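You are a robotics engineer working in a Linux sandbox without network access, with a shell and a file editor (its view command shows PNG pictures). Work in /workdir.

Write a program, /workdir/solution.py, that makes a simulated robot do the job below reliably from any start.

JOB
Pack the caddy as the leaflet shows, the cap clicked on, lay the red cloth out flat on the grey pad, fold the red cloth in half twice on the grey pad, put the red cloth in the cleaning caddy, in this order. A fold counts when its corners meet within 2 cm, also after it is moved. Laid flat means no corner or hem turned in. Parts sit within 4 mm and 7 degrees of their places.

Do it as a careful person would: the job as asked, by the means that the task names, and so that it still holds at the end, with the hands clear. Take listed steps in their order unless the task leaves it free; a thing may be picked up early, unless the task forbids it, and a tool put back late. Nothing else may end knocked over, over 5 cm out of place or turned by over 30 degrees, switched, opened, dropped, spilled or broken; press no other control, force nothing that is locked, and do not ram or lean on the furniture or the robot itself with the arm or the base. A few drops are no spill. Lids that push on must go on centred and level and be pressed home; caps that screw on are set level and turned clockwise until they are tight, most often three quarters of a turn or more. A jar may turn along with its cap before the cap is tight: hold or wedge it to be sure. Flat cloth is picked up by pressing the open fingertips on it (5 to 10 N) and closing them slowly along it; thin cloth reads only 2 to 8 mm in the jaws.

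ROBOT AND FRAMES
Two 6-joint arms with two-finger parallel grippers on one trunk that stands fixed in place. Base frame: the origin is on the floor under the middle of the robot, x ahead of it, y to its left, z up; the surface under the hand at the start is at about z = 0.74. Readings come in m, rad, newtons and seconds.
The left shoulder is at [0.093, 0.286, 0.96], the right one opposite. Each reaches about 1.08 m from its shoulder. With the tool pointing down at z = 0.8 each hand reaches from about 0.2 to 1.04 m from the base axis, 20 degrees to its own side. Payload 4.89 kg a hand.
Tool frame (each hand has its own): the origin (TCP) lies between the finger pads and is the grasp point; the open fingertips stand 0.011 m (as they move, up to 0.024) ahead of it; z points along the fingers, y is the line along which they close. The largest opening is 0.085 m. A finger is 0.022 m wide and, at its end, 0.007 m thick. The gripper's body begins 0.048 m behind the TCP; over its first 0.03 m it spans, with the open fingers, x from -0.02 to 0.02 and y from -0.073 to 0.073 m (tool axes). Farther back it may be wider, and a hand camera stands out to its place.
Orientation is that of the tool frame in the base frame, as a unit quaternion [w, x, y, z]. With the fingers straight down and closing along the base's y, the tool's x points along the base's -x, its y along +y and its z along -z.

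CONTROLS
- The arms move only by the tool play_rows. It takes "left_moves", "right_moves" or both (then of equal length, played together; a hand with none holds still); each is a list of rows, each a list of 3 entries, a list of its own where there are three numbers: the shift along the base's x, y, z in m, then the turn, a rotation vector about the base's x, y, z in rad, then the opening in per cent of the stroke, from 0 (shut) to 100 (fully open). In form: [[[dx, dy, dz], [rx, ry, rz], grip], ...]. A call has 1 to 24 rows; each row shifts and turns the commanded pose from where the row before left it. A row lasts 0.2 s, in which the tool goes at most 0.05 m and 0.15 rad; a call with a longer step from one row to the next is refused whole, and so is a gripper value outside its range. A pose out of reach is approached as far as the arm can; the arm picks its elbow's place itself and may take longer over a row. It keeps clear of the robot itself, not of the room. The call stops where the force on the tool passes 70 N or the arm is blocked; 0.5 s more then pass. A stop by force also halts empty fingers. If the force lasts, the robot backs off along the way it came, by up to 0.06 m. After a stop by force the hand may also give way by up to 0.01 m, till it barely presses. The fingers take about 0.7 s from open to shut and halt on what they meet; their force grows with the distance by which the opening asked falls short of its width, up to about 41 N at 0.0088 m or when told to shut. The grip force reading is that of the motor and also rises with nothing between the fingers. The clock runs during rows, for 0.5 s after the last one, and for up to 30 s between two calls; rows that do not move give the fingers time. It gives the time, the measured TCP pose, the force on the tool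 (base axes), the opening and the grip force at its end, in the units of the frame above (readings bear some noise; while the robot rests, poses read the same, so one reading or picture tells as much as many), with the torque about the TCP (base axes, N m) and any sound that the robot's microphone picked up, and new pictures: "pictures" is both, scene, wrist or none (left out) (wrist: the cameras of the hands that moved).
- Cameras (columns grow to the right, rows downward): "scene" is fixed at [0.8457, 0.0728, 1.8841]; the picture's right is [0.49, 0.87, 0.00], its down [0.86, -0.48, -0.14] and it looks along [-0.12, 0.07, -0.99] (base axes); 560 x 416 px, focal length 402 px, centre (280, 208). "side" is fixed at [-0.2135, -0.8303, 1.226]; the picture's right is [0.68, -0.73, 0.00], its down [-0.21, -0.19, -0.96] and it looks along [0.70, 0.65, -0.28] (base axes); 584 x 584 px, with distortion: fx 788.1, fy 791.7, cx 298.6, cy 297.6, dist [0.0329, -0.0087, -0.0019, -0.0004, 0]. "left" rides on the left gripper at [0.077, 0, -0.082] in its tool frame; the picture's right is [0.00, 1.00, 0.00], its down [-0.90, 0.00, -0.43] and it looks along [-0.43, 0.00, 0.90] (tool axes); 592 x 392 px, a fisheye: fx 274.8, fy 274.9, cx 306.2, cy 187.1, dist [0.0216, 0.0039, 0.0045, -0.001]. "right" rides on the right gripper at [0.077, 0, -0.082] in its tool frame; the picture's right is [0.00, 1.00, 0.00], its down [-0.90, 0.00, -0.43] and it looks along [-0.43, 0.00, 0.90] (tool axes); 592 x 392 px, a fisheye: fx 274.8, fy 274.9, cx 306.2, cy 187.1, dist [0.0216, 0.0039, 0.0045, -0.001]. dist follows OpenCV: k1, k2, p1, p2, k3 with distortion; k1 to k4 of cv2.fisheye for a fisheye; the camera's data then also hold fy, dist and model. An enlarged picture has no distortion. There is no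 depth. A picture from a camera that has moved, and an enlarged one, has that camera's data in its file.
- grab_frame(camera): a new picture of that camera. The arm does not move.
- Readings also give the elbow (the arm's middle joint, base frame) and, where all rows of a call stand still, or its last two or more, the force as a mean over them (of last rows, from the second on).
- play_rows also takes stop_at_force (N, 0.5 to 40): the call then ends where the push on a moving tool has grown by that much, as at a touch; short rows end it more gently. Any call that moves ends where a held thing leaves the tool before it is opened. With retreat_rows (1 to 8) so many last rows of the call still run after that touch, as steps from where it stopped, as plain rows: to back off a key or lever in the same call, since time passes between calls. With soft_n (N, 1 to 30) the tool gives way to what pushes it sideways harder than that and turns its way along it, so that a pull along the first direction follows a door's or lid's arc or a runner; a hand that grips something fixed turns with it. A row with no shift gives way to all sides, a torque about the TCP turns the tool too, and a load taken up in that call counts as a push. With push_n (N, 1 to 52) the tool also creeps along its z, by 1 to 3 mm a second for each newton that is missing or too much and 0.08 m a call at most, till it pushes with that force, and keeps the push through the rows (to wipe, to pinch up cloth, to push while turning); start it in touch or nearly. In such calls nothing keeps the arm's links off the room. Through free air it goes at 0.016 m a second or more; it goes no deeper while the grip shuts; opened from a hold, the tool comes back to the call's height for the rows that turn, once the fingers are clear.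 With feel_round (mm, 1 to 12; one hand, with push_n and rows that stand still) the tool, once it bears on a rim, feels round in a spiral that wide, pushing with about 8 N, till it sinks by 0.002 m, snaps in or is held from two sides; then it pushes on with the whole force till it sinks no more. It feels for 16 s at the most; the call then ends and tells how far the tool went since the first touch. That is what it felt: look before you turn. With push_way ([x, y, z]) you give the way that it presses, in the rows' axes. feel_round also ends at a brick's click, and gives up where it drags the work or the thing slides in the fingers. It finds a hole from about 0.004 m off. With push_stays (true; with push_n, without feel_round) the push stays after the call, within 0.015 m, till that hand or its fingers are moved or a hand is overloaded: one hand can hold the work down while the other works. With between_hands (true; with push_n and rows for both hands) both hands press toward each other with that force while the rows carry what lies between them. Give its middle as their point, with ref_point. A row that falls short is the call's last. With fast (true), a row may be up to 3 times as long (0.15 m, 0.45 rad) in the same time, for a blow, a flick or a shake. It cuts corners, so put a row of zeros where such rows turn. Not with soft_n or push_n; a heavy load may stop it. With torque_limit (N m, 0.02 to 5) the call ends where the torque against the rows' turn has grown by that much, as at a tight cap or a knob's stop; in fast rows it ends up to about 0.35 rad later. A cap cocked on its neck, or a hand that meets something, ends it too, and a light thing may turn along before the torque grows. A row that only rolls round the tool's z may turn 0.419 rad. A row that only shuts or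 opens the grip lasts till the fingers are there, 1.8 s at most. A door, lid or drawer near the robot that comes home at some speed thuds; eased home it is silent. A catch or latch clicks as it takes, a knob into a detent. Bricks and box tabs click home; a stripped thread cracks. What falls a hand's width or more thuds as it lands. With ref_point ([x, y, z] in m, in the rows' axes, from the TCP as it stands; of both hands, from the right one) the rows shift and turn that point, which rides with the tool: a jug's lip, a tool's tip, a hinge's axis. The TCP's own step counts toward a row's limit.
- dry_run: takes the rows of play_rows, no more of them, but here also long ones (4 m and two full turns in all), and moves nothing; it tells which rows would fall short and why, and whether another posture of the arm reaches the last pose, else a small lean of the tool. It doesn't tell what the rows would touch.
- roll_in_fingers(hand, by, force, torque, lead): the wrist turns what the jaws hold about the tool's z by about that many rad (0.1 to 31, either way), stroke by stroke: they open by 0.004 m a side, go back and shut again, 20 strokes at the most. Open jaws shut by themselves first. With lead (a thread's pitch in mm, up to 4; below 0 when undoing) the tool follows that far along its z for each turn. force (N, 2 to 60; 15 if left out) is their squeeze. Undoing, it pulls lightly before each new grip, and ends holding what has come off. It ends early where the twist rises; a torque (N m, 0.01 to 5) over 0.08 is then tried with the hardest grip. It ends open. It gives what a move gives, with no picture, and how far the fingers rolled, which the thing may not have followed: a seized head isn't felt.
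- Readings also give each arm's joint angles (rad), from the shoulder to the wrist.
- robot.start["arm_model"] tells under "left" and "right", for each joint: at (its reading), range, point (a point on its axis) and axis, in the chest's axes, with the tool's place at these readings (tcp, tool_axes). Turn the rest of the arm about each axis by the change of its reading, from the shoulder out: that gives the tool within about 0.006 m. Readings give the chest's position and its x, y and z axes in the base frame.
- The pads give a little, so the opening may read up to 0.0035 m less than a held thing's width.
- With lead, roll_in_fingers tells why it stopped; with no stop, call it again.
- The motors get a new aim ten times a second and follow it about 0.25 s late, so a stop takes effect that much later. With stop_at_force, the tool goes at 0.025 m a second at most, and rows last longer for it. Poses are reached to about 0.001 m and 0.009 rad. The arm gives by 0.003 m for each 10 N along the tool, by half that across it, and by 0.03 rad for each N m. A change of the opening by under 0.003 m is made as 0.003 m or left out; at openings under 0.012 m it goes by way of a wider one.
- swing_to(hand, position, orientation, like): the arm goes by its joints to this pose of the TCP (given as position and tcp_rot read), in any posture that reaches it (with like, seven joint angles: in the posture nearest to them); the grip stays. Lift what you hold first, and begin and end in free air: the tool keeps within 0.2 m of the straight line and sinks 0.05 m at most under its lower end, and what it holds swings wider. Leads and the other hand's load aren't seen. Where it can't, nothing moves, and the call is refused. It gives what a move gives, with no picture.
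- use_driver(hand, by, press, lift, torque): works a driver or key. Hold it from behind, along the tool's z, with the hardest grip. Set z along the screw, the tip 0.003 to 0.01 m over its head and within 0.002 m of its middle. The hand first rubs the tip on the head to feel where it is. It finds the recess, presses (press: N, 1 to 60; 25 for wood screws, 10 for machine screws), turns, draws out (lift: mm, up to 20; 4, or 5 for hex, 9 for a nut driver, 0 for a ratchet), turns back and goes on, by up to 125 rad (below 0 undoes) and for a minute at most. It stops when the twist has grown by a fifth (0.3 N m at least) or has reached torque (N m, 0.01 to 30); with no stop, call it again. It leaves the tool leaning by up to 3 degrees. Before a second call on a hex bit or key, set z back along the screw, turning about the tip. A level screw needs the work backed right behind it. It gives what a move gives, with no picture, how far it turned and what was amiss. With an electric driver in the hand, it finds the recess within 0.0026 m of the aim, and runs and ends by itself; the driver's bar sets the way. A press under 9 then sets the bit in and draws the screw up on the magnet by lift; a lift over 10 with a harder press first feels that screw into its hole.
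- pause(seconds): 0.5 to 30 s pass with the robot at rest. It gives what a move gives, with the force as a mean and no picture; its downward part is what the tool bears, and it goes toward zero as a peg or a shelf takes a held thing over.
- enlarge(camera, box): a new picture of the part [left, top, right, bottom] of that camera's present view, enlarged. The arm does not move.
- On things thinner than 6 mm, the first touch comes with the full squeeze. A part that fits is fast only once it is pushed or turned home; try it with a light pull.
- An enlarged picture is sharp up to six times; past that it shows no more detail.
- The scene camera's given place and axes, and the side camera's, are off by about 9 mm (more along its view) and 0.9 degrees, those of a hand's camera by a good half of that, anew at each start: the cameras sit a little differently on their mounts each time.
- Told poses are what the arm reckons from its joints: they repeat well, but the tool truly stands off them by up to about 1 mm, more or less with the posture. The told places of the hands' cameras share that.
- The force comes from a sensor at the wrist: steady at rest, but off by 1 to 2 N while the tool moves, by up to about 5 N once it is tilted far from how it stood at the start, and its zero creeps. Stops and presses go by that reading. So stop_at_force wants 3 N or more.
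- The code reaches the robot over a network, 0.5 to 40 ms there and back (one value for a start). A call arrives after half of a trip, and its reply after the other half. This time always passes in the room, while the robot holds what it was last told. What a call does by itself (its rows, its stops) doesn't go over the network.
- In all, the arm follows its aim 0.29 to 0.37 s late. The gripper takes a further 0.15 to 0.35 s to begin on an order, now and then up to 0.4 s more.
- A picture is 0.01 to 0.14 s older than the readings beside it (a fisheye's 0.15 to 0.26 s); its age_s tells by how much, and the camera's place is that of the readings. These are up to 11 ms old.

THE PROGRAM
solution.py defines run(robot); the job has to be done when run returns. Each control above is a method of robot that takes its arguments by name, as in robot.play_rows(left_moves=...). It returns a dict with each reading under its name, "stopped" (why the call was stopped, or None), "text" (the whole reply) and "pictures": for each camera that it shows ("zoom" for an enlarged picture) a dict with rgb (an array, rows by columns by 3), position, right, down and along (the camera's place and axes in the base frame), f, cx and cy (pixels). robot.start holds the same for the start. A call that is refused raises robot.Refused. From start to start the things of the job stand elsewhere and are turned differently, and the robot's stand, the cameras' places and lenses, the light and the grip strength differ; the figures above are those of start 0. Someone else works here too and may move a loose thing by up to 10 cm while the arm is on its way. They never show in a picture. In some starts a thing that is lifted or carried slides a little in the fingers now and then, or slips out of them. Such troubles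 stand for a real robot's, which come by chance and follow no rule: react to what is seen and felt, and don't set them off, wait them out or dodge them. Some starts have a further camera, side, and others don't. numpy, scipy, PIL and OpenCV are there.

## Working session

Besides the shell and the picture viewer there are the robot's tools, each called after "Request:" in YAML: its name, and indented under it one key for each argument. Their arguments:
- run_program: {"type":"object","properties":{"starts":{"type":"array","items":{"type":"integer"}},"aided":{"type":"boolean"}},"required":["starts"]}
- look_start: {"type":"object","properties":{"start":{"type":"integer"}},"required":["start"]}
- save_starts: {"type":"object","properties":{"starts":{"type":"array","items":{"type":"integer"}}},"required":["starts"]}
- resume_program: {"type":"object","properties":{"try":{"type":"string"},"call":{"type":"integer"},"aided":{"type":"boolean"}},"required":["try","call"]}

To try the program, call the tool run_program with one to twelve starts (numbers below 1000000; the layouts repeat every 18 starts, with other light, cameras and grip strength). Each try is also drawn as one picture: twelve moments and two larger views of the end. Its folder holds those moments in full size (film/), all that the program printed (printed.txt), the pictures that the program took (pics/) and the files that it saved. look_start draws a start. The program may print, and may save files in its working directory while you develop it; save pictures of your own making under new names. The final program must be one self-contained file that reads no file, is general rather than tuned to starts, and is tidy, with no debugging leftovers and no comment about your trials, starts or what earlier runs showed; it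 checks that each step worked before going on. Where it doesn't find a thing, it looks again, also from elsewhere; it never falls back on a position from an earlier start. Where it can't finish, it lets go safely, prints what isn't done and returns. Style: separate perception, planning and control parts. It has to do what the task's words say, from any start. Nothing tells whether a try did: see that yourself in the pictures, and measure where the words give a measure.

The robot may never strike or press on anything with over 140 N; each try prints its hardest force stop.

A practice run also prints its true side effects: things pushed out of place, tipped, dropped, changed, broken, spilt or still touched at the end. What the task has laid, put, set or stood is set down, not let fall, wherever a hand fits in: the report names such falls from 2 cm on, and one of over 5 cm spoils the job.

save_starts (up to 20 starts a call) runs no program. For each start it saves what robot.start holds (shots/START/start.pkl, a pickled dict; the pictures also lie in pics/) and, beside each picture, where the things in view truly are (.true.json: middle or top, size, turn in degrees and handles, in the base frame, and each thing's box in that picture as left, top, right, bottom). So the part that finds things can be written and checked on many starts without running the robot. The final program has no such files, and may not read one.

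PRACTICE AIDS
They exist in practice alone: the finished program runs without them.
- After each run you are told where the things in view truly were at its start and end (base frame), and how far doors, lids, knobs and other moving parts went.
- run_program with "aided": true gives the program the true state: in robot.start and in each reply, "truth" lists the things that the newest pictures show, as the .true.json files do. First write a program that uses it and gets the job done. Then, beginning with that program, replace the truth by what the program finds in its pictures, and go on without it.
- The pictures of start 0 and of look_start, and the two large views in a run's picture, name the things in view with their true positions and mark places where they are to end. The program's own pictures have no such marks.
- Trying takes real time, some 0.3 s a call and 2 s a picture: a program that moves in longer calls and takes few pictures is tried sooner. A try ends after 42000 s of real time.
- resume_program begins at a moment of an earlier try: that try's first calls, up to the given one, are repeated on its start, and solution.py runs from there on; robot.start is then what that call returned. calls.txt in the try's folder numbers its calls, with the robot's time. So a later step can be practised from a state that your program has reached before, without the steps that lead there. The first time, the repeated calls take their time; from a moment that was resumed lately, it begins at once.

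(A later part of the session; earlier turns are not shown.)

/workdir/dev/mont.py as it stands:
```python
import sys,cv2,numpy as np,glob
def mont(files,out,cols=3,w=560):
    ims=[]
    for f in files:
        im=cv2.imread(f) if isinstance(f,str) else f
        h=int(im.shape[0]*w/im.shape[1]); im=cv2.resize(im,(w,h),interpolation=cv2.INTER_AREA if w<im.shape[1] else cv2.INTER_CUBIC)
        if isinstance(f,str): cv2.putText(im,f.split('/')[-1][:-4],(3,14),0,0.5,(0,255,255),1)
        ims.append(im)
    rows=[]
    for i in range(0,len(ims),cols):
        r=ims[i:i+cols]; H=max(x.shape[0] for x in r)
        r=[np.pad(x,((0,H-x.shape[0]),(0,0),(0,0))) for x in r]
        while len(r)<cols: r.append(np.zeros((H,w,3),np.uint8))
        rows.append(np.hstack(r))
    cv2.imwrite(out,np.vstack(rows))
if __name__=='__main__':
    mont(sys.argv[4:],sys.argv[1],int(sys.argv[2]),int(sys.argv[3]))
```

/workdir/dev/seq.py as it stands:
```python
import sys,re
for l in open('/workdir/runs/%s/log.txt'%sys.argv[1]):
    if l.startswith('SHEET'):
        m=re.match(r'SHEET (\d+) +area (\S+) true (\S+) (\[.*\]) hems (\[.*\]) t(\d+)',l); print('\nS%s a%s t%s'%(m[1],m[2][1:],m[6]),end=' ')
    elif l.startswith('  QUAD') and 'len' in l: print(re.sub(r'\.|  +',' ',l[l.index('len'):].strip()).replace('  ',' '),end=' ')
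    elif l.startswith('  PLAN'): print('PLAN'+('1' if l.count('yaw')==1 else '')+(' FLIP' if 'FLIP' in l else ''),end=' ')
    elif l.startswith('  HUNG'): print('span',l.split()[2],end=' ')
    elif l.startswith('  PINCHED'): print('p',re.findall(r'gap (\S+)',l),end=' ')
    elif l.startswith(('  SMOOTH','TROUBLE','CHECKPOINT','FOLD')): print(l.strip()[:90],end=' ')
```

View /workdir/v/a.png

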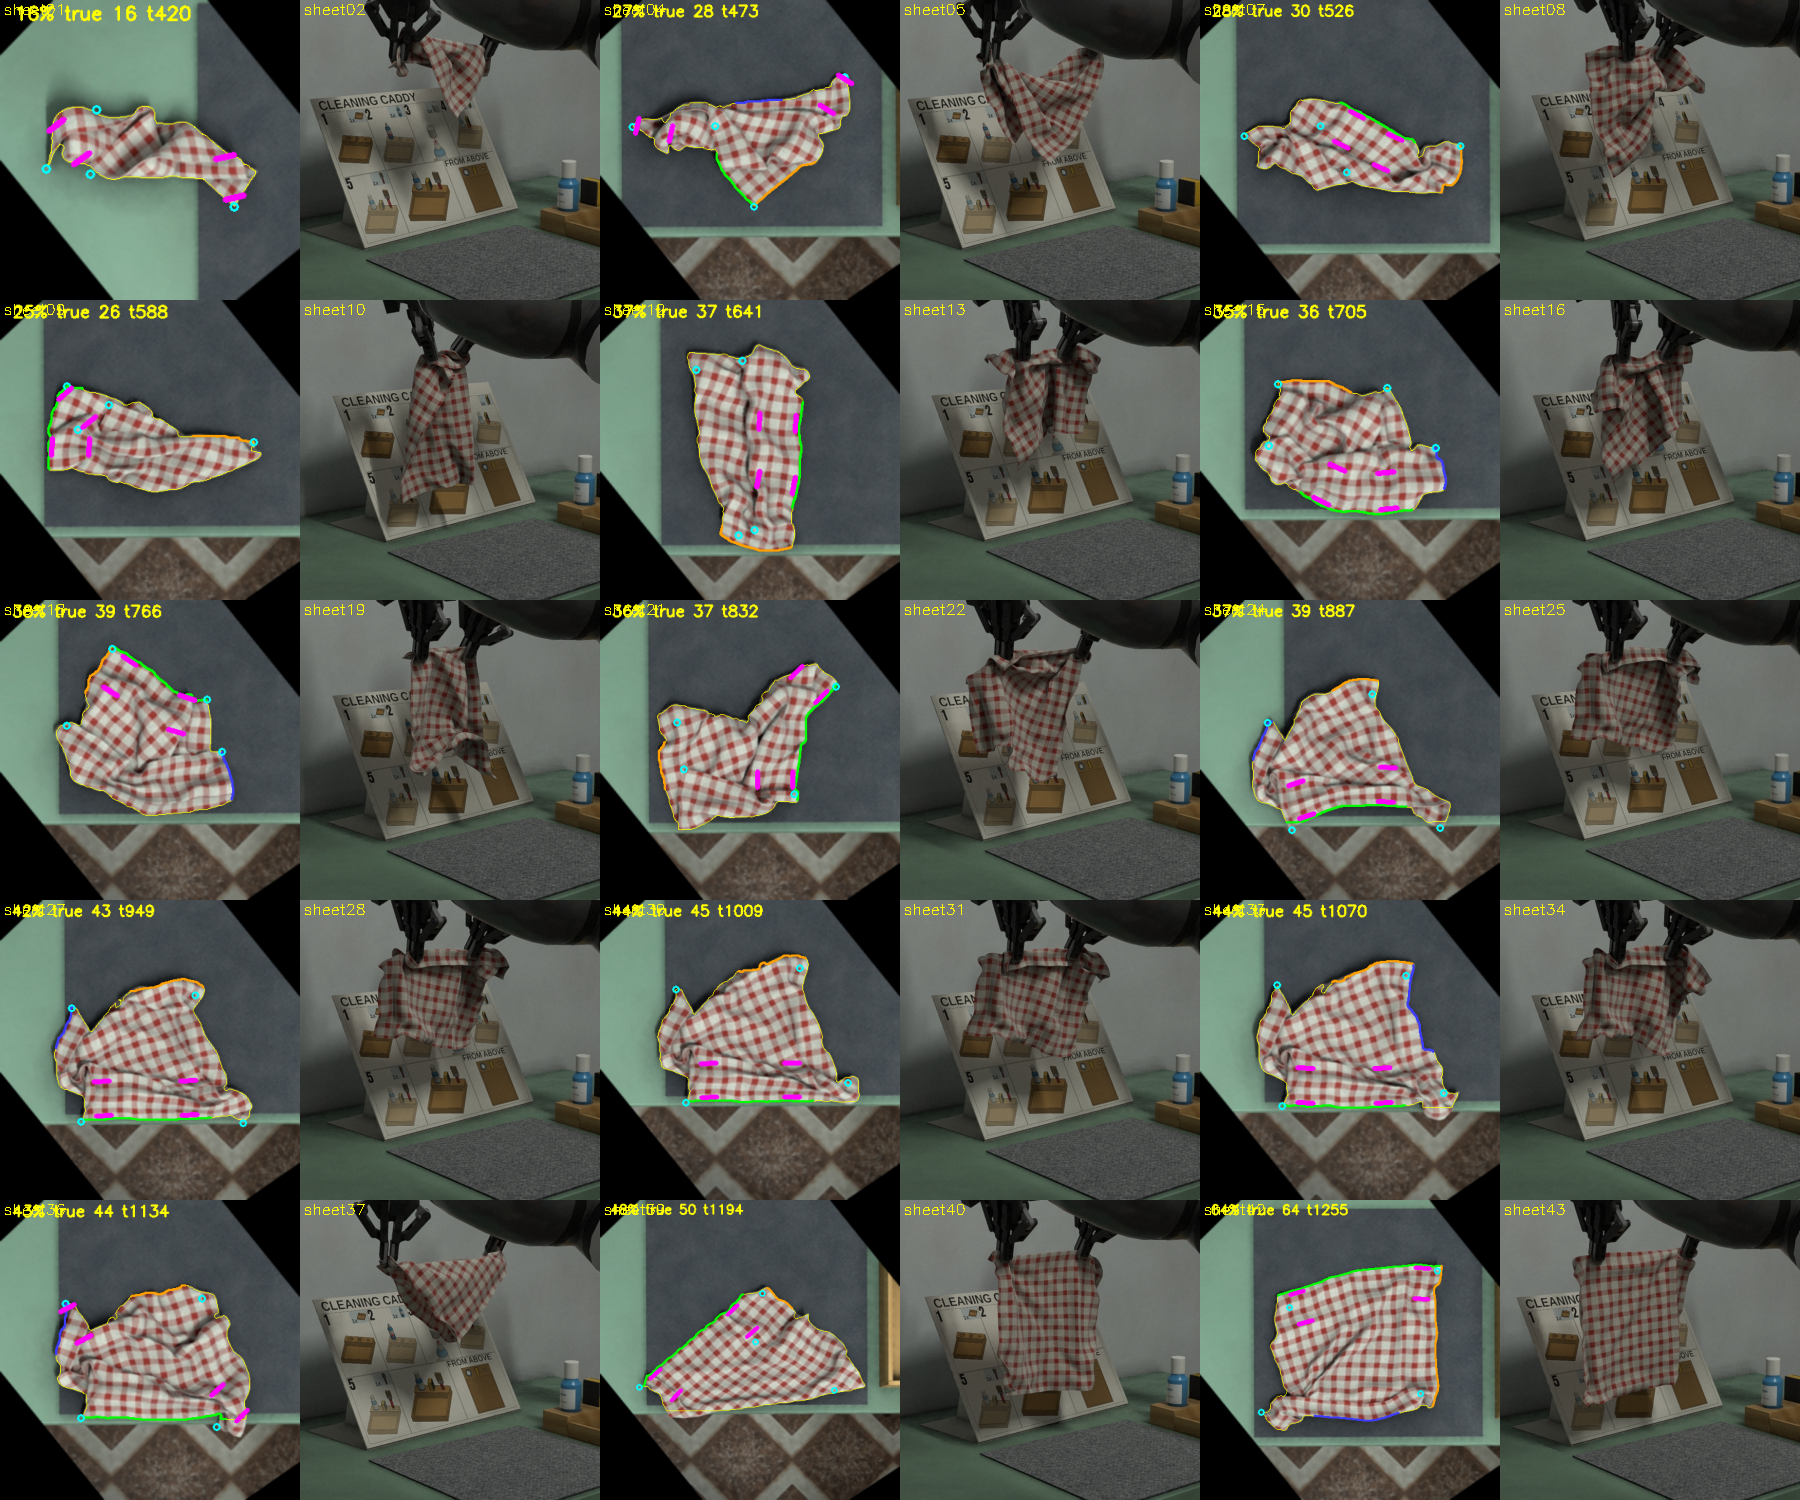

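```bash
cd /workdir/runs; for s in 83 87 89; do echo == $s; ls 049_start$s | grep ^tip | tr '\n' ' '; echo; done; grep -n -B14 "did not catch all" 049_start83/log.txt | cut -c1-230;  grep -n -B14 "did not catch all" 049_start87/log.txt | cut -c1-230
```

```text
== 83
tip11_001_side_down.png tip12_002_r_open.png tip12_003_r_combed.png tip12_004_side_clamp.png tip12_005_side_mid.png tip13_006_side_over.png tip15_007_side_shoved.png tip16_008_r_open.png tip16_009_r_combed.png tip16_010_side_clamp.png tip16_011_side_ferry.png tip16_012_side_down.png tip17_013_side_stowed.png tip65_014_side_wrung.png tip66_015_side_wrung.png tip71_016_side_down.png tip72_017_r_open.png tip72_018_r_combed.png tip72_019_side_clamp.png 
== 87
tip15_001_side_down.png tip73_002_side_wrung.png tip74_003_side_wrung.png tip79_004_side_down.png tip80_005_l_open.png tip80_006_l_combed.png tip80_007_side_clamp.png 
== 89
tip08_001_side_down.png tip09_002_l_open.png tip09_003_l_combed.png tip09_004_side_clamp.png tip09_005_side_mid.png tip10_006_side_over.png tip52_007_side_wrung.png tip57_008_side_wrung.png tip62_009_side_wrung.png tip63_010_side_wrung.png tip68_011_side_wrung.png tip74_012_side_down.png 
1076-    t1957.5 3  r [ 0.7808 -0.0254  0.7767] gap 22.4 gf 0 F [-1.9  0.3  1.3]  
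1077-    t1959.4 6  r [ 0.8199 -0.014   0.7727] gap 22.4 gf 0 F [-1.   0.2  0.8]  
1078-    t1960.3 1  r [ 0.8199 -0.013   0.8129] gap 22.4 gf 0 F [-0.7 -0.1  0.9]  
1079-    t1964.8 19  r [0.5136 0.1632 0.7444] gap 50.4 gf 0 F [ 0.8  2.  -2.5]  
1080-SHEET 72  area 0.457 true 0.5 [[654, -85, 745], [656, -81, 747], [568, 200, 736], [567, 197, 727]] hems ['277/256', '179/148', '146/130', '84/57'] t1966 real 6064
1081-  QUAD [[788, -42], [694, 240], [554, 194], [649, -85]] len [297. 147. 295. 146.] blunt [0. 0. 0. 3.] ragged 5
1082-FOLD 1 pairs 01 5 12 295 23 10 30 296 02 298 13 293
1083-CHECKPOINT fold1 t 1965.8 pics 203 real 6064
1084-    t1967.0 2  r [0.5143 0.1228 0.7373] gap 50.4 gf 0 F [ 1.5  2.4 -3. ]  
1085-    t1969.7 5 {'stop_at_force': 6.0} r [0.5617 0.1389 0.7377] gap 50.4 gf 0 F [ 1.1  2.  -2.9]  
1086-    t1976.0 23  r [0.5611 0.1834 0.744 ] gap 14.4 gf 0 F [ 1.4  2.2 -2.6]  
1087-    t1978.3 1  r [0.5611 0.1834 0.7443] gap 1.6 gf 27 F [ 1.4  2.3 -2.4]  
1088-  PINCHED ['r gap 1.6 gf 27']
1089-  SHOT clamp 0.49 [[636, -74, 745], [638, -70, 747], [573, 216, 739], [575, 214, 727]] 0.762 ['l gap 2.4 gf 27', 'r gap 1.6 gf 27']
1090:TROUBLE afresh the fingers did not catch all plies
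1088-    t2077.2 6  l [ 0.8183 -0.0547  0.7723] gap 21.6 gf 0 F [-0.3  0.1 -0.3]  
1089-    t2078.1 1  l [ 0.8187 -0.0552  0.8115] gap 21.6 gf 0 F [-0.4  0.2 -0.2]  
1090-    t2083.7 34  l [ 0.607  -0.1795  0.8571] gap 49.7 gf 0 F [ 3.9 -0.5  0.3]  
1091-    t2086.4 34  l [ 0.5154 -0.2329  0.7454] gap 49.7 gf 0 F [ 5.3 -0.4 -0.9]  
1092-SHEET 80  area 0.465 true 0.51 [[566, -272, 739], [568, -267, 723], [653, 15, 745], [653, 6, 750]] hems ['239/234', '184/158', '145/114', '98/72'] t2088 real 7305
1093-  QUAD [[696, -311], [792, -29], [652, 15], [555, -270]] len [298. 146. 301. 147.] blunt [0. 1. 2. 0.] ragged 2
1094-FOLD 1 pairs 01 17 12 295 23 10 30 292 02 300 13 287
1095-CHECKPOINT fold1 t 2087.5 pics 184 real 7305
1096-    t2088.6 1  l [ 0.5145 -0.1987  0.7377] gap 49.7 gf 0 F [ 5.1 -0.8 -1.1]  
1097-    t2091.2 5 {'stop_at_force': 6.0} l [ 0.5615 -0.2151  0.7379] gap 49.7 gf 0 F [ 4.5 -0.9 -0.7]  
1098-    t2097.7 23  l [ 0.5611 -0.2594  0.7444] gap 14.0 gf 0 F [ 4.4 -1.1 -1.1]  
1099-    t2100.3 1  l [ 0.5611 -0.2594  0.7443] gap 1.6 gf 42 F [ 4.7 -1.3 -1.4]  
1100-  PINCHED ['l gap 1.6 gf 42']
1101-  SHOT clamp 0.5 [[567, -278, 745], [580, -276, 728], [647, 10, 745], [648, 2, 750]] 0.763 ['l gap 1.6 gf 42', 'r gap 2.9 gf 6']
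1102:TROUBLE afresh the fingers did not catch all plies
```

```bash
cd /workdir/dev; R=../runs/049_start; python3 mont.py ../v/a.png 4 420 ${R}83/tip71_016_side_down.png ${R}83/tip72_017_r_open.png ${R}83/tip72_018_r_combed.png ${R}83/tip72_019_side_clamp.png ${R}87/tip79_004_side_down.png ${R}87/tip80_005_l_open.png ${R}87/tip80_006_l_combed.png ${R}87/tip80_007_side_clamp.png ${R}89/tip08_001_side_down.png ${R}89/tip09_002_l_open.png ${R}89/tip09_003_l_combed.png ${R}89/tip09_004_side_clamp.png ${R}83/tip11_001_side_down.png ${R}83/tip12_002_r_open.png ${R}83/tip12_003_r_combed.png ${R}83/tip12_004_side_clamp.png; cat t3.py; python3 t3.py 049
```

```text
import glob,re,sys,numpy as np
np.set_printoptions(linewidth=200)
def C(l): return np.array(eval(re.search(r'\[\[.*?\]\]',l).group(0)),float)
for fn in sorted(sum((glob.glob('/workdir/runs/%s_*/log.txt'%r) for r in sys.argv[1:]),[])):
    L=[l for l in open(fn) if not l.startswith('    t')]
    for i,l in enumerate(L):
        if not l.startswith('CHECKPOINT flat'): continue
        flat=C([x for x in L[:i] if x.startswith('SHEET')][-1])
        rest=[]
        for x in L[i+1:]:
            if x.startswith('CHECKPOINT flat'): break
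            rest.append(x)
        g=lambda tag,n=0: ([x for x in rest if x.startswith(tag)][n:]+[None])[0]
        d,c,f2,st=g('  SHOT down'),g('  SHOT clamp'),g('  SHOT over'),g('  SHOT stowed')
        if not c: continue
        D,Cc=C(d),C(c); j=np.argsort(D[:,0])[:2]; s=np.argsort(D[:,0])[2:]
        l4=j[np.argmax(flat[j,0])]; l3=j[np.argmin(flat[j,0])]; l1=s[np.argmax(flat[s,0])]; l2=s[np.argmin(flat[s,0])]
        edge=0.59 if flat[:,0].mean()<805 else 0.64
        out='%s flatz %s | down L4 %s L3 %s | clamp L4-L3 %s gaps %s'%(fn[14:-8],(flat[[l1,l2,l3,l4],2]-744).astype(int),(D[l4]-[edge*1000,0,744])[[0,2]].astype(int),(D[l3]-[edge*1000,0,744])[[0,2]].astype(int),(Cc[l4]-Cc[l3]).astype(int),re.findall(r'gap ([\d.]+)',c))
        k=[n for n,x in enumerate(rest) if x.startswith('FOLD 2')]
        if k:
            F=C([x for x in rest[:k[0]] if x.startswith('SHEET')][-1]); out+=' | f2 L4 %s L3 %s'%((F[l4]-F[l2]).astype(int),(F[l3]-F[l2]).astype(int))
        if st:
            F=C(st); out+=' | end 2d %.0f 3d %.0f'%(max(np.linalg.norm((a-b)[:2]) for a in F for b in F),max(np.linalg.norm((a-b)) for a in F for b in F))
        print(out)
049_start73 flatz [1 1 1 2] | down L4 [-28 -13] L3 [-24 -11] | clamp L4-L3 [-2 -7  0] gaps ['2.4', '2.4'] | f2 L4 [-3 -4  3] L3 [ -6 -11   5] | end 2d 10 3d 10
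049_start74 flatz [6 1 1 2] | down L4 [-22 -21] L3 [-22 -18] | clamp L4-L3 [ 1  0 -1] gaps ['2.3', '2.3'] | f2 L4 [-1  0  9] L3 [-4 -4 11] | end 2d 8 3d 20
049_start76 flatz [ 3 11  1  1] | down L4 [-27  -3] L3 [-29  -2] | clamp L4-L3 [ 2 -5 -1] gaps ['2.8', '2.4'] | f2 L4 [ 7 -1  3] L3 [ 7 -3  1] | end 2d 10 3d 11
049_start76 flatz [4 6 6 6] | down L4 [-26 -11] L3 [-28  -1] | clamp L4-L3 [-1 -6 -1] gaps ['2.0', '2.4'] | f2 L4 [ 0 -3  8] L3 [ 2 -2  1] | end 2d 4 3d 11
049_start78 flatz [12  1  8  2] | down L4 [-24 -20] L3 [-26  -4] | clamp L4-L3 [-3 -3  0] gaps ['2.3', '2.7'] | f2 L4 [-6  3  5] L3 [-7 -1  1] | end 2d 8 3d 11
049_start80 flatz [ 1  1  7 19] | down L4 [-18 -21] L3 [-25  -8] | clamp L4-L3 [ 1 -4 -1] gaps ['2.9', '2.9'] | f2 L4 [-4 -2 14] L3 [-8 -5  0] | end 2d 8 3d 20
049_start81 flatz [9 1 1 1] | down L4 [-20 -20] L3 [-23 -19] | clamp L4-L3 [ 5  4 -1] gaps ['2.9', '2.5'] | f2 L4 [-3  2  6] L3 [-6 -2  5] | end 2d 10 3d 10
049_start82 flatz [3 1 2 1] | down L4 [-20 -19] L3 [-21 -13] | clamp L4-L3 [-1  0 -1] gaps ['2.9', '2.3'] | f2 L4 [-1  4  9] L3 [0 7 2] | end 2d 13 3d 18
049_start83 flatz [1 1 1 1] | down L4 [-23 -19] L3 [-21 -15] | clamp L4-L3 [-2  7 -1] gaps ['2.4', '2.4'] | f2 L4 [0 2 2] L3 [-5 11  3] | end 2d 10 3d 10
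049_start83 flatz [7 1 1 3] | down L4 [-23 -17] L3 [-22  -8] | clamp L4-L3 [  2  -2 -12] gaps ['2.4', '1.6']
049_start85 flatz [1 1 1 1] | down L4 [-23 -18] L3 [-23 -16] | clamp L4-L3 [ 1 -3 -1] gaps ['2.9', '2.9'] | f2 L4 [ 1 -2  3] L3 [-2 -6  2] | end 2d 9 3d 10
049_start87 flatz [11  1  8  1] | down L4 [-22 -21] L3 [-24  -5] | clamp L4-L3 [ 13   2 -17] gaps ['1.6', '2.9']
049_start88 flatz [1 1 1 1] | down L4 [-22 -22] L3 [-20 -17] | clamp L4-L3 [-2 -4 -1] gaps ['2.4', '2.8'] | f2 L4 [-1  1  4] L3 [-5 -6  1] | end 2d 9 3d 10
049_start89 flatz [1 5 3 5] | down L4 [-18 -23] L3 [-24 -12] | clamp L4-L3 [ 26 -12  -1] gaps ['2.8', '2.4'] | f2 L4 [19 -6 19] L3 [-2 -6  1]
```

View /workdir/v/a.png

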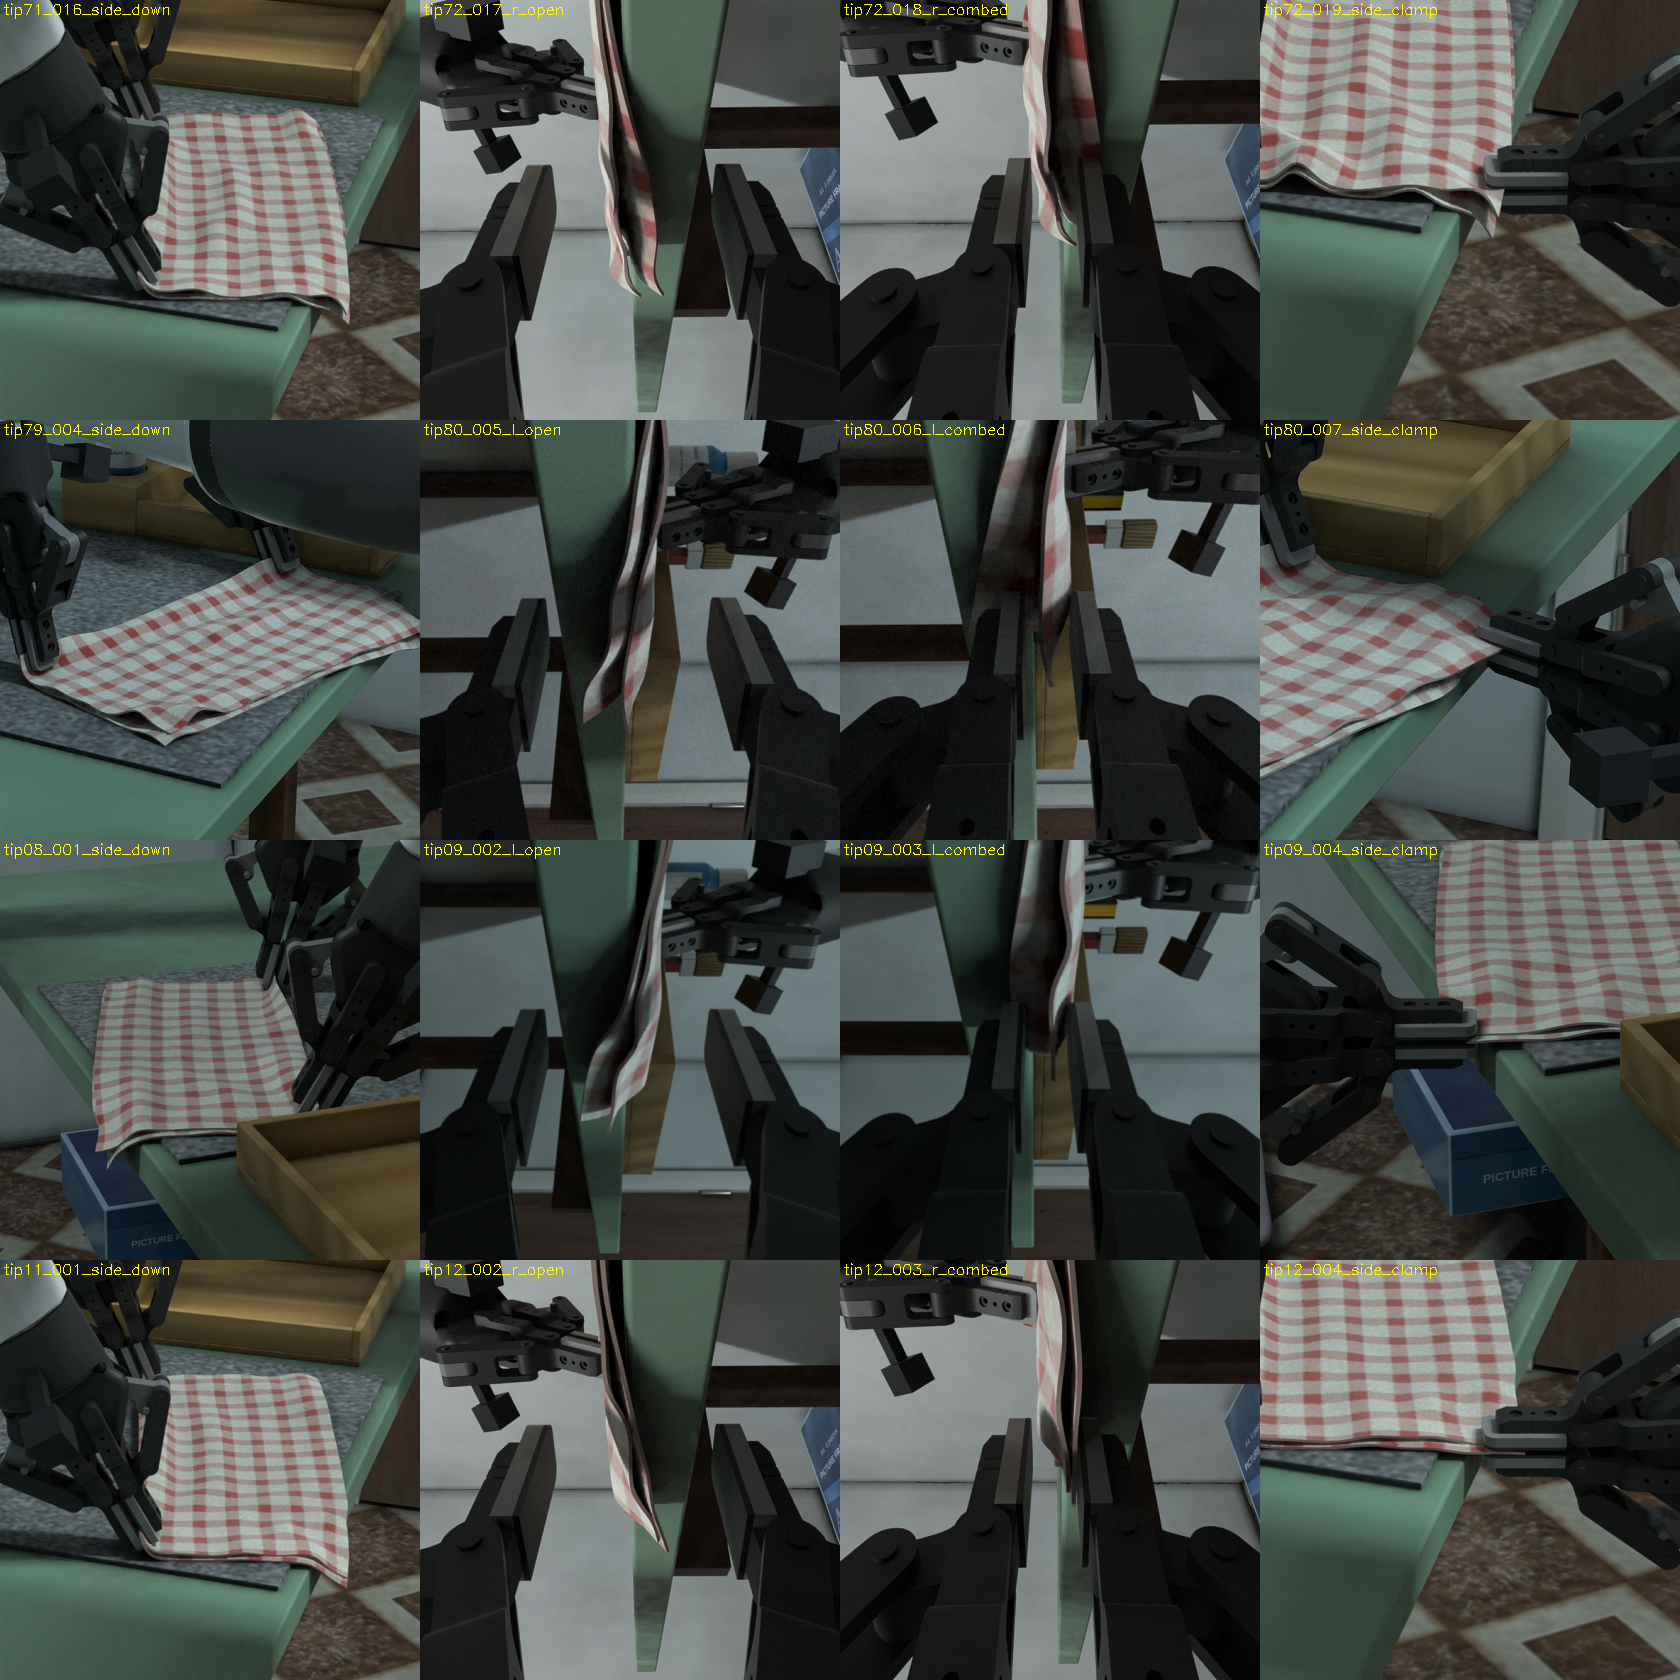

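```bash
cd /workdir/runs; python3 ../dev/seq.py 049_start87 | sed "s/'//g" | cut -c1-170 | tail -n +2;  python3 ../dev/seq.py 049_start89 | sed "s/'//g" | cut -c1-170 | tail -n +2
```

```text
S1 a.210 t343 len [226 119 227 109 ] blunt [23 26 35 36 ] ragged 54 PLAN p [1.2, 3.6] p [1.6, 3.6] p [1.6, 3.6] TROUBLE the fingers did not catch the cloth 
S2 a.204 t415 len [201 117 251 109 ] blunt [10 26 18 55 ] ragged 48 PLAN p [4.0, 2.0] span 0.211 
S4 a.116 t458 len [175 115 76 97 ] blunt [ 0 11 0 1 ] ragged 14 
S5 a.229 t473 len [203 110 258 91 ] blunt [ 2 19 5 10 ] ragged 20 PLAN p [6.4, 2.3] span 0.198 
S7 a.189 t512 len [290 157 146 173 ] blunt [0 5 0 0 ] ragged 40 
S8 a.346 t525 len [271 187 243 75 ] blunt [28 15 8 3 ] ragged 26 PLAN FLIP p [2.0, 2.3] span 0.230 
S10 a.362 t565 len [305 194 237 159 ] blunt [0 2 0 0 ] ragged 9 
S11 a.551 t579 len [297 204 289 134 ] blunt [10 1 8 0 ] ragged 11 PLAN FLIP p [2.0, 2.9] span 0.230 
S13 a.659 t619 len [292 250 294 256 ] blunt [3 4 0 0 ] ragged 8 
S14 a.655 t635 len [292 205 289 191 ] blunt [5 7 0 0 ] ragged 9 
S15 a.000 t669 len [290 296 297 297 ] blunt [2 3 1 2 ] ragged 5 CHECKPOINT flat t 668.7 pics 88 real 1412 PLAN p [2.0, 2.3] 
S16 a.476 t718 len [295 145 302 151 ] blunt [ 0 0 13 0 ] ragged 12 FOLD 1 pairs 01 20 12 292 23 11 30 297 02 306 13 283 CHECKPOINT fold1 t 718.4 pics 89 real 1539 TROUBLE
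S17 a.490 t736 len [296 143 310 155 ] blunt [ 1 1 13 0 ] ragged 11 PLAN FLIP p [9.6, 4.0] span 0.236 
S19 a.158 t773 len [226 111 2 214 ] blunt [ 0 0 0 42 ] ragged 66 
S20 a.302 t792 len [288 89 311 111 ] blunt [14 7 18 1 ] ragged 22 PLAN p [6.0, 2.3] span 0.231 
S22 a.175 t833 len [234 81 251 183 ] blunt [11 12 1 0 ] ragged 20 
S23 a.382 t848 len [275 105 297 148 ] blunt [ 8 11 29 11 ] ragged 26 PLAN FLIP p [0.0, 2.0] p [2.9, 2.0] span 0.157 
S25 a.131 t906 len [140 128 140 147 ] blunt [2 0 6 0 ] ragged 5 
S26 a.338 t920 len [220 126 214 174 ] blunt [ 2 7 20 8 ] ragged 20 PLAN FLIP p [2.0, 4.4] span 0.159 
S28 a.385 t967 len [217 209 260 208 ] blunt [18 9 0 0 ] ragged 16 
S29 a.502 t981 len [227 204 228 195 ] blunt [16 10 1 12 ] ragged 14 PLAN FLIP p [9.2, 2.0] span 0.172 
S31 a.334 t1026 len [235 160 344 241 ] blunt [4 3 0 0 ] ragged 52 
S32 a.503 t1038 len [249 185 299 154 ] blunt [17 8 6 33 ] ragged 22 PLAN p [6.0, 2.0] span 0.139 
S34 a.252 t1081 len [218 64 247 184 ] blunt [30 1 0 0 ] ragged 24 
S35 a.471 t1096 len [222 171 243 227 ] blunt [25 2 0 26 ] ragged 39 PLAN FLIP p [2.9, 2.0] span 0.141 
S37 a.259 t1140 len [250 127 205 210 ] blunt [16 5 0 0 ] ragged 20 
S38 a.407 t1155 len [230 172 246 143 ] blunt [ 8 5 0 22 ] ragged 32 PLAN FLIP p [3.2, 6.8] span 0.169 
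S40 a.178 t1198 len [173 184 231 137 ] blunt [ 1 13 0 0 ] ragged 10 
S41 a.344 t1213 len [224 204 212 103 ] blunt [40 13 4 11 ] ragged 29 PLAN p [6.8, 4.4] span 0.180 
S43 a.189 t1251 len [164 203 272 118 ] blunt [3 5 0 0 ] ragged 49 
S44 a.370 t1265 len [188 197 221 133 ] blunt [ 1 1 7 10 ] ragged 17 PLAN1 p [2.9] 
S45 a.226 t1338 len [228 66 187 173 ] blunt [25 0 18 1 ] ragged 30 PLAN FLIP p [2.9, 3.2] span 0.216 
S47 a.246 t1383 len [182 171 166 142 ] blunt [18 6 0 0 ] ragged 16 
S48 a.428 t1395 len [221 176 289 157 ] blunt [22 11 14 0 ] ragged 19 PLAN p [2.9, 3.2] span 0.093 
S50 a.283 t1437 len [165 948 999 83 ] blunt [20 9 0 2 ] ragged 25 
S51 a.474 t1453 len [208 190 174 262 ] blunt [28 6 20 0 ] ragged 17 PLAN p [4.0, 4.8] span 0.186 
S53 a.324 t1504 len [225 199 221 190 ] blunt [ 4 18 0 0 ] ragged 12 
S54 a.528 t1519 len [209 195 279 209 ] blunt [ 4 11 13 0 ] ragged 25 PLAN p [4.0, 8.1] span 0.202 
S56 a.296 t1558 len [237 198 213 115 ] blunt [13 17 13 2 ] ragged 35 
S57 a.523 t1573 len [218 185 275 207 ] blunt [16 16 9 18 ] ragged 34 PLAN p [8.5, 5.2] span 0.187 
S59 a.318 t1614 len [219 162 268 255 ] blunt [4 1 0 0 ] ragged 86 
S60 a.514 t1629 len [208 203 272 189 ] blunt [ 4 1 12 13 ] ragged 21 PLAN p [4.4, 8.8] span 0.207 
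S62 a.306 t1674 len [261 163 216 188 ] blunt [19 15 0 0 ] ragged 80 
S63 a.505 t1688 len [232 179 281 177 ] blunt [14 2 7 13 ] ragged 16 PLAN p [4.0, 5.2] span 0.203 
S65 a.296 t1731 len [273 151 232 193 ] blunt [22 2 0 0 ] ragged 13 
S66 a.502 t1745 len [259 161 275 184 ] blunt [16 2 13 14 ] ragged 15 PLAN FLIP p [2.3, 2.9] span 0.222 
S68 a.464 t1785 len [269 229 313 191 ] blunt [4 8 0 0 ] ragged 44 
S69 a.674 t1798 len [297 228 272 192 ] blunt [8 7 5 3 ] ragged 8 PLAN FLIP p [2.0, 2.3] span 0.227 
S71 a.600 t1838 len [284 246 298 225 ] blunt [13 6 0 0 ] ragged 23 
S72 a.592 t1855 len [288 190 293 169 ] blunt [9 6 0 0 ] ragged 7 
S73 a.992 t1886 len [288 294 299 297 ] blunt [7 2 3 5 ] ragged 6 SMOOTH left [0.925  0.0069 0.746 ] [0.0124 0.0143 0.0048 0.0046] 
S74 a.991 t1915 len [288 291 302 299 ] blunt [8 2 2 0 ] ragged 6 SMOOTH right [ 0.8952 -0.305   0.746 ] [0.0154 0.0143 0.0042 0.    ] 
S75 a.910 t1943 len [288 273 299 268 ] blunt [5 2 0 0 ] ragged 5 PLAN FLIP p [2.0, 2.3] span 0.226 
S77 a.656 t1986 len [298 251 291 249 ] blunt [3 3 0 0 ] ragged 3 
S78 a.651 t2002 len [297 185 294 199 ] blunt [3 3 0 0 ] ragged 3 
S79 a.006 t2033 len [297 295 296 299 ] blunt [3 1 7 4 ] ragged 6 CHECKPOINT flat t 2032.7 pics 183 real 7077 PLAN p [2.9, 2.9] 
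S80 a.465 t2088 len [298 146 301 147 ] blunt [0 1 2 0 ] ragged 2 FOLD 1 pairs 01 17 12 295 23 10 30 292 02 300 13 287 CHECKPOINT fold1 t 2087.5 pics 184 real 7305 p [1.6]
S81 a.468 t2119 len [295 144 299 151 ] blunt [12 0 1 0 ] ragged 10 PLAN p [3.6, 2.0] span 0.114 
S83 a.237 t2163 len [217 185 170 137 ] blunt [20 63 3 8 ] ragged 53 
S84 a.419 t2178 len [216 198 215 197 ] blunt [18 64 0 28 ] ragged 68 PLAN p [2.3, 2.3] span 0.111 
S86 a.199 t2225 len [187 129 194 140 ] blunt [12 57 0 0 ] ragged 43 
S87 a.425 t2240 len [232 178 213 212 ] blunt [32 53 8 21 ] ragged 64 PLAN p [3.6, 2.3] span 0.075 
S89 a.242 t2286 len [183 151 279 187 ] blunt [ 3 12 0 0 ] ragged 15 
S90 a.449 t2301 len [215 207 206 192 ] blunt [22 14 10 25 ] ragged 21 PLAN1 p [4.0] 
S91 a.362 t2346 len [214 203 208 187 ] blunt [16 20 33 55 ] ragged 46 PLAN FLIP p [2.9, 2.0] span 0.128 
S93 a.356 t2394 len [206 225 242 146 ] blunt [ 1 14 0 0 ] ragged 10 
S1 a.213 t381 len [205 117 206 124 ] blunt [23 32 15 42 ] ragged 36 PLAN p [2.0, 3.2] span 0.160 
S3 a.395 t428 len [184 238 194 213 ] blunt [ 4 12 0 0 ] ragged 31 
S4 a.510 t443 len [173 249 223 222 ] blunt [1 7 0 0 ] ragged 21 PLAN p [2.4, 2.4] span 0.236 
S6 a.761 t488 len [293 262 298 247 ] blunt [5 2 0 0 ] ragged 33 
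S7 a.707 t503 len [294 210 294 210 ] blunt [6 2 0 0 ] ragged 6 
S8 a.004 t533 len [294 296 296 297 ] blunt [3 2 3 2 ] ragged 3 CHECKPOINT flat t 532.8 pics 80 real 810 PLAN p [2.4, 2.4] 
S9 a.468 t589 len [297 148 305 147 ] blunt [0 3 2 0 ] ragged 2 FOLD 1 pairs 01 7 12 290 23 13 30 294 02 297 13 287 CHECKPOINT fold1 t 588.7 pics 81 real 988 p [2.8] 
S10 a.253 t607 len [138 147 175 153 ] blunt [0 3 2 8 ] ragged 6 
S11 a.248 t629 len [148 145 146 150 ] blunt [2 4 1 2 ] ragged 22 
S12 a.248 t629 len [148 145 146 150 ] blunt [2 4 1 2 ] ragged 22 FOLD 2 pairs 01 6 12 28 23 28 30 6 02 28 13 4 CHECKPOINT fold2 t 629.4 pics 87 real 1135 TROUBLE afresh t
S13 a.248 t629 len [149 145 145 150 ] blunt [2 5 1 2 ] ragged 22 PLAN1 p [4.8] 
S14 a.321 t670 len [228 158 252 131 ] blunt [ 2 10 42 15 ] ragged 36 PLAN p [4.3, 2.4] span 0.121 
S16 a.265 t711 len [237 164 267 151 ] blunt [38 9 0 19 ] ragged 52 
S17 a.408 t726 len [243 199 196 198 ] blunt [28 65 0 0 ] ragged 68 PLAN p [10.4, 2.4] span 0.134 
S19 a.297 t772 len [245 176 177 187 ] blunt [36 0 0 37 ] ragged 52 
S20 a.464 t789 len [230 242 225 201 ] blunt [ 29 108 0 17 ] ragged 79 PLAN p [7.1, 2.4] span 0.129 
S22 a.290 t834 len [240 222 216 124 ] blunt [18 0 0 5 ] ragged 24 
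S23 a.450 t850 len [244 704 776 145 ] blunt [24 1 0 13 ] ragged 27 PLAN p [8.4, 2.4] span 0.099 
S25 a.275 t896 len [201 267 283 120 ] blunt [16 0 0 4 ] ragged 28 
S26 a.413 t911 len [233 304 226 162 ] blunt [17 0 0 9 ] ragged 83 PLAN FLIP p [2.4, 2.0] span 0.051 
S28 a.248 t960 len [146 153 168 154 ] blunt [ 8 8 0 25 ] ragged 24 
S29 a.339 t974 len [593 568 58 146 ] blunt [1 0 1 7 ] ragged 65 PLAN p [2.4, 2.4] span 0.079 
S31 a.299 t1025 len [214 215 238 103 ] blunt [0 6 0 2 ] ragged 37 
S32 a.440 t1041 len [226 191 204 214 ] blunt [ 0 14 7 0 ] ragged 22 PLAN FLIP p [2.4, 3.6] span 0.152 
S34 a.377 t1089 len [214 173 239 215 ] blunt [ 3 26 0 0 ] ragged 17 
S35 a.447 t1106 len [217 197 205 187 ] blunt [ 7 26 0 0 ] ragged 18 PLAN p [2.4, 3.6] span 0.149 
S37 a.491 t1160 len [214 216 233 232 ] blunt [7 1 0 0 ] ragged 26 
S38 a.615 t1174 len [212 243 240 232 ] blunt [6 2 0 0 ] ragged 27 PLAN FLIP p [3.2, 1.3] p [3.2, 8.0] span 0.204 
S40 a.360 t1242 len [279 132 261 175 ] blunt [ 9 21 0 0 ] ragged 39 
S41 a.478 t1258 len [278 158 240 179 ] blunt [19 12 11 3 ] ragged 20 PLAN FLIP p [2.4, 2.4] span 0.176 
S43 a.528 t1298 len [264 188 295 216 ] blunt [1 3 0 0 ] ragged 24 
S44 a.670 t1312 len [270 198 290 228 ] blunt [ 0 2 16 6 ] ragged 21 PLAN p [3.6, 2.4] span 0.206 
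S46 a.646 t1392 len [298 240 243 223 ] blunt [14 28 0 0 ] ragged 28 
S47 a.581 t1407 len [296 204 253 179 ] blunt [ 2 28 0 0 ] ragged 19 
S48 a.946 t1440 len [291 296 287 287 ] blunt [ 2 18 11 6 ] ragged 15 PLAN p [2.0, 2.4] span 0.186 
S50 a.699 t1489 len [268 254 290 259 ] blunt [5 2 0 0 ] ragged 20 
S51 a.662 t1504 len [269 211 288 204 ] blunt [3 5 0 0 ] ragged 13 
S52 a.976 t1538 len [285 295 296 296 ] blunt [ 3 1 19 7 ] ragged 15 SMOOTH left [0.6788 0.1153 0.7458] [0.0115 0.0071 0.0214 0.0086] 
S53 a.932 t1571 len [282 289 289 285 ] blunt [ 4 0 16 2 ] ragged 12 PLAN p [2.0, 2.8] span 0.194 
S55 a.708 t1616 len [282 237 282 245 ] blunt [8 7 1 0 ] ragged 18 
S56 a.689 t1630 len [287 208 288 209 ] blunt [3 2 0 0 ] ragged 6 
S57 a.985 t1666 len [289 295 295 296 ] blunt [ 2 1 17 4 ] ragged 13 SMOOTH left [0.6802 0.1169 0.7458] [0.0034 0.0123 0.0194 0.0092] 
S58 a.930 t1696 len [287 284 283 290 ] blunt [ 4 0 13 1 ] ragged 10 PLAN p [2.0, 2.4] span 0.190 
S60 a.700 t1743 len [274 237 291 238 ] blunt [4 3 0 0 ] ragged 15 
S61 a.683 t1758 len [282 208 289 209 ] blunt [3 4 0 0 ] ragged 11 
S62 a.981 t1792 len [288 294 294 297 ] blunt [ 2 1 16 3 ] ragged 12 SMOOTH left [0.6808 0.1168 0.7458] [0.0036 0.0173 0.0176 0.0094] 
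S63 a.005 t1825 len [292 299 291 295 ] blunt [ 3 0 12 3 ] ragged 20 SMOOTH left [0.7116 0.086  0.7458] [0.0049 0.0039 0.0132 0.0116] 
S64 a.817 t1857 len [235 301 304 251 ] blunt [29 8 19 8 ] ragged 26 PLAN p [2.8, 2.8] span 0.223 
S66 a.766 t1899 len [289 257 283 277 ] blunt [2 1 0 0 ] ragged 5 
S67 a.687 t1914 len [288 211 288 204 ] blunt [2 1 0 0 ] ragged 5 
S68 a.990 t1950 len [288 296 296 297 ] blunt [ 0 1 12 3 ] ragged 9 SMOOTH left [0.6811 0.1208 0.7458] [0.0039 0.0084 0.0144 0.0049] 
S69 a.890 t1982 len [268 298 294 263 ] blunt [ 9 9 12 2 ] ragged 13 PLAN FLIP p [2.0, 2.4] span 0.223 
S71 a.709 t2023 len [298 246 274 247 ] blunt [4 8 0 0 ] ragged 6 
S72 a.639 t2038 len [297 189 281 198 ] blunt [5 9 0 0 ] ragged 7 
S73 a.996 t2071 len [292 294 296 296 ] blunt [2 6 0 0 ] ragged 4 
S74 a.988 t2104 len [292 290 296 296 ] blunt [3 5 0 2 ] ragged 4 CHECKPOINT flat t 2104.2 pics 193 real 6368 PLAN p [2.4, 2.8] 
S75 a.476 t2160 len [297 143 311 151 ] blunt [ 0 1 15 0 ] ragged 14 FOLD 1 pairs 01 295 12 16 23 292 30 20 02 309 13 279 CHECKPOINT fold1 t 2160.4 pics 194 real 6573 TROU
S76 a.489 t2178 len [296 142 312 154 ] blunt [ 0 0 15 0 ] ragged 14 PLAN FLIP p [4.8, 4.3] span 0.236 
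S78 a.269 t2216 len [316 126 150 153 ] blunt [20 16 0 0 ] ragged 12 
S79 a.291 t2234 len [292 92 300 85 ] blunt [ 6 4 11 2 ] ragged 11 PLAN FLIP p [2.0, 5.2] span 0.240 
S81 a.494 t2284 len [278 223 332 135 ] blunt [1 3 0 0 ] ragged 18 
S82 a.590 t2298 len [289 236 305 134 ] blunt [14 2 6 3 ] ragged 18 PLAN FLIP p [2.0, 2.8] span 0.120 
S84 a.415 t2352 len [222 209 187 200 ] blunt [8 6 0 0 ] ragged 14 
S85 a.537 t2367 len [211 235 221 205 ] blunt [4 1 0 1 ] ragged 20 PLAN FLIP p [3.2, 2.8] span 0.159 
S87 a.470 t2414 len [240 202 251 186 ] blunt [0 3 0 0 ] ragged 20 
```

```bash
cd /workdir/dev; R=../runs/049_start; python3 mont.py ../v/a.png 4 450 ${R}87/sheet15.png ${R}87/tip15_001_side_down.png ${R}87/sheet16.png ${R}87/sheet17.png ${R}89/sheet74.png ${R}89/tip74_012_side_down.png ${R}89/sheet75.png ${R}89/sheet76.png  ${R}89/sheet09.png ${R}89/tip09_005_side_mid.png ${R}89/tip10_006_side_over.png ${R}89/sheet11.png; grep -E "^SHEET (15|16|17) |SHOT down" ${R}87/log.txt | cut -c1-200;  grep -E "^SHEET (74|75|76|8|9) |SHOT down" ${R}89/log.txt | cut -c1-200
```

```text
SHEET 15  area 1.000 true 1.0 [[628, 13, 749], [916, 6, 760], [921, -283, 747], [626, -283, 746]] hems ['301/286', '297/281', '297/277', '294/272'] t669 real 1412
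  SHOT down 0.5 [[657, 19, 749], [651, 10, 745], [567, -266, 723], [566, -263, 729]] 0.764 ['l gap 2.0 gf 42', 'r gap 2.3 gf 42']
SHEET 16  area 0.476 true 0.52 [[698, 19, 749], [680, 12, 745], [568, -257, 728], [569, -248, 734]] hems ['243/226', '133/124', '111/73'] t718 real 1539
SHEET 17  area 0.490 true 0.52 [[698, 19, 749], [680, 12, 745], [568, -257, 728], [569, -248, 734]] hems ['299/280', '132/124', '110/78'] t736 real 1577
  SHOT down 0.5 [[566, -272, 739], [568, -267, 723], [653, 15, 745], [653, 6, 750]] 0.765 ['l gap 2.9 gf 5', 'r gap 2.9 gf 7']
SHEET 8  area 1.004 true 0.99 [[681, 114, 749], [976, 107, 745], [971, -184, 749], [677, -177, 747]] hems ['299/286', '295/283', '297/276', '291/270'] t533 real 810
  SHOT down 0.5 [[703, 118, 748], [702, 112, 745], [622, -166, 721], [616, -162, 732]] 0.764 ['l gap 2.4 gf 30', 'r gap 2.4 gf 30']
SHEET 9  area 0.468 true 0.51 [[703, 118, 748], [702, 112, 745], [622, -166, 721], [616, -162, 732]] hems ['265/234', '179/172', '148/137', '68/39'] t589 real 988
SHEET 74  area 0.988 true 0.98 [[687, 119, 746], [680, -175, 745], [975, -178, 751], [972, 112, 745]] hems ['297/284', '298/279', '289/275', '291/272'] t2104 real 6368
  SHOT down 0.5 [[718, 121, 756], [615, -155, 733], [618, -168, 727], [712, 105, 759]] 0.763 ['l gap 2.4 gf 30', 'r gap 2.8 gf 6']
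SHEET 75  area 0.476 true 0.52 [[753, 120, 750], [619, -143, 737], [619, -158, 733], [742, 106, 759]] hems ['262/237', '135/132', '72/34'] t2160 real 6573
SHEET 76  area 0.489 true 0.52 [[753, 120, 750], [619, -143, 737], [619, -158, 733], [742, 106, 759]] hems ['299/285', '134/130', '109/74'] t2178 real 6617
```

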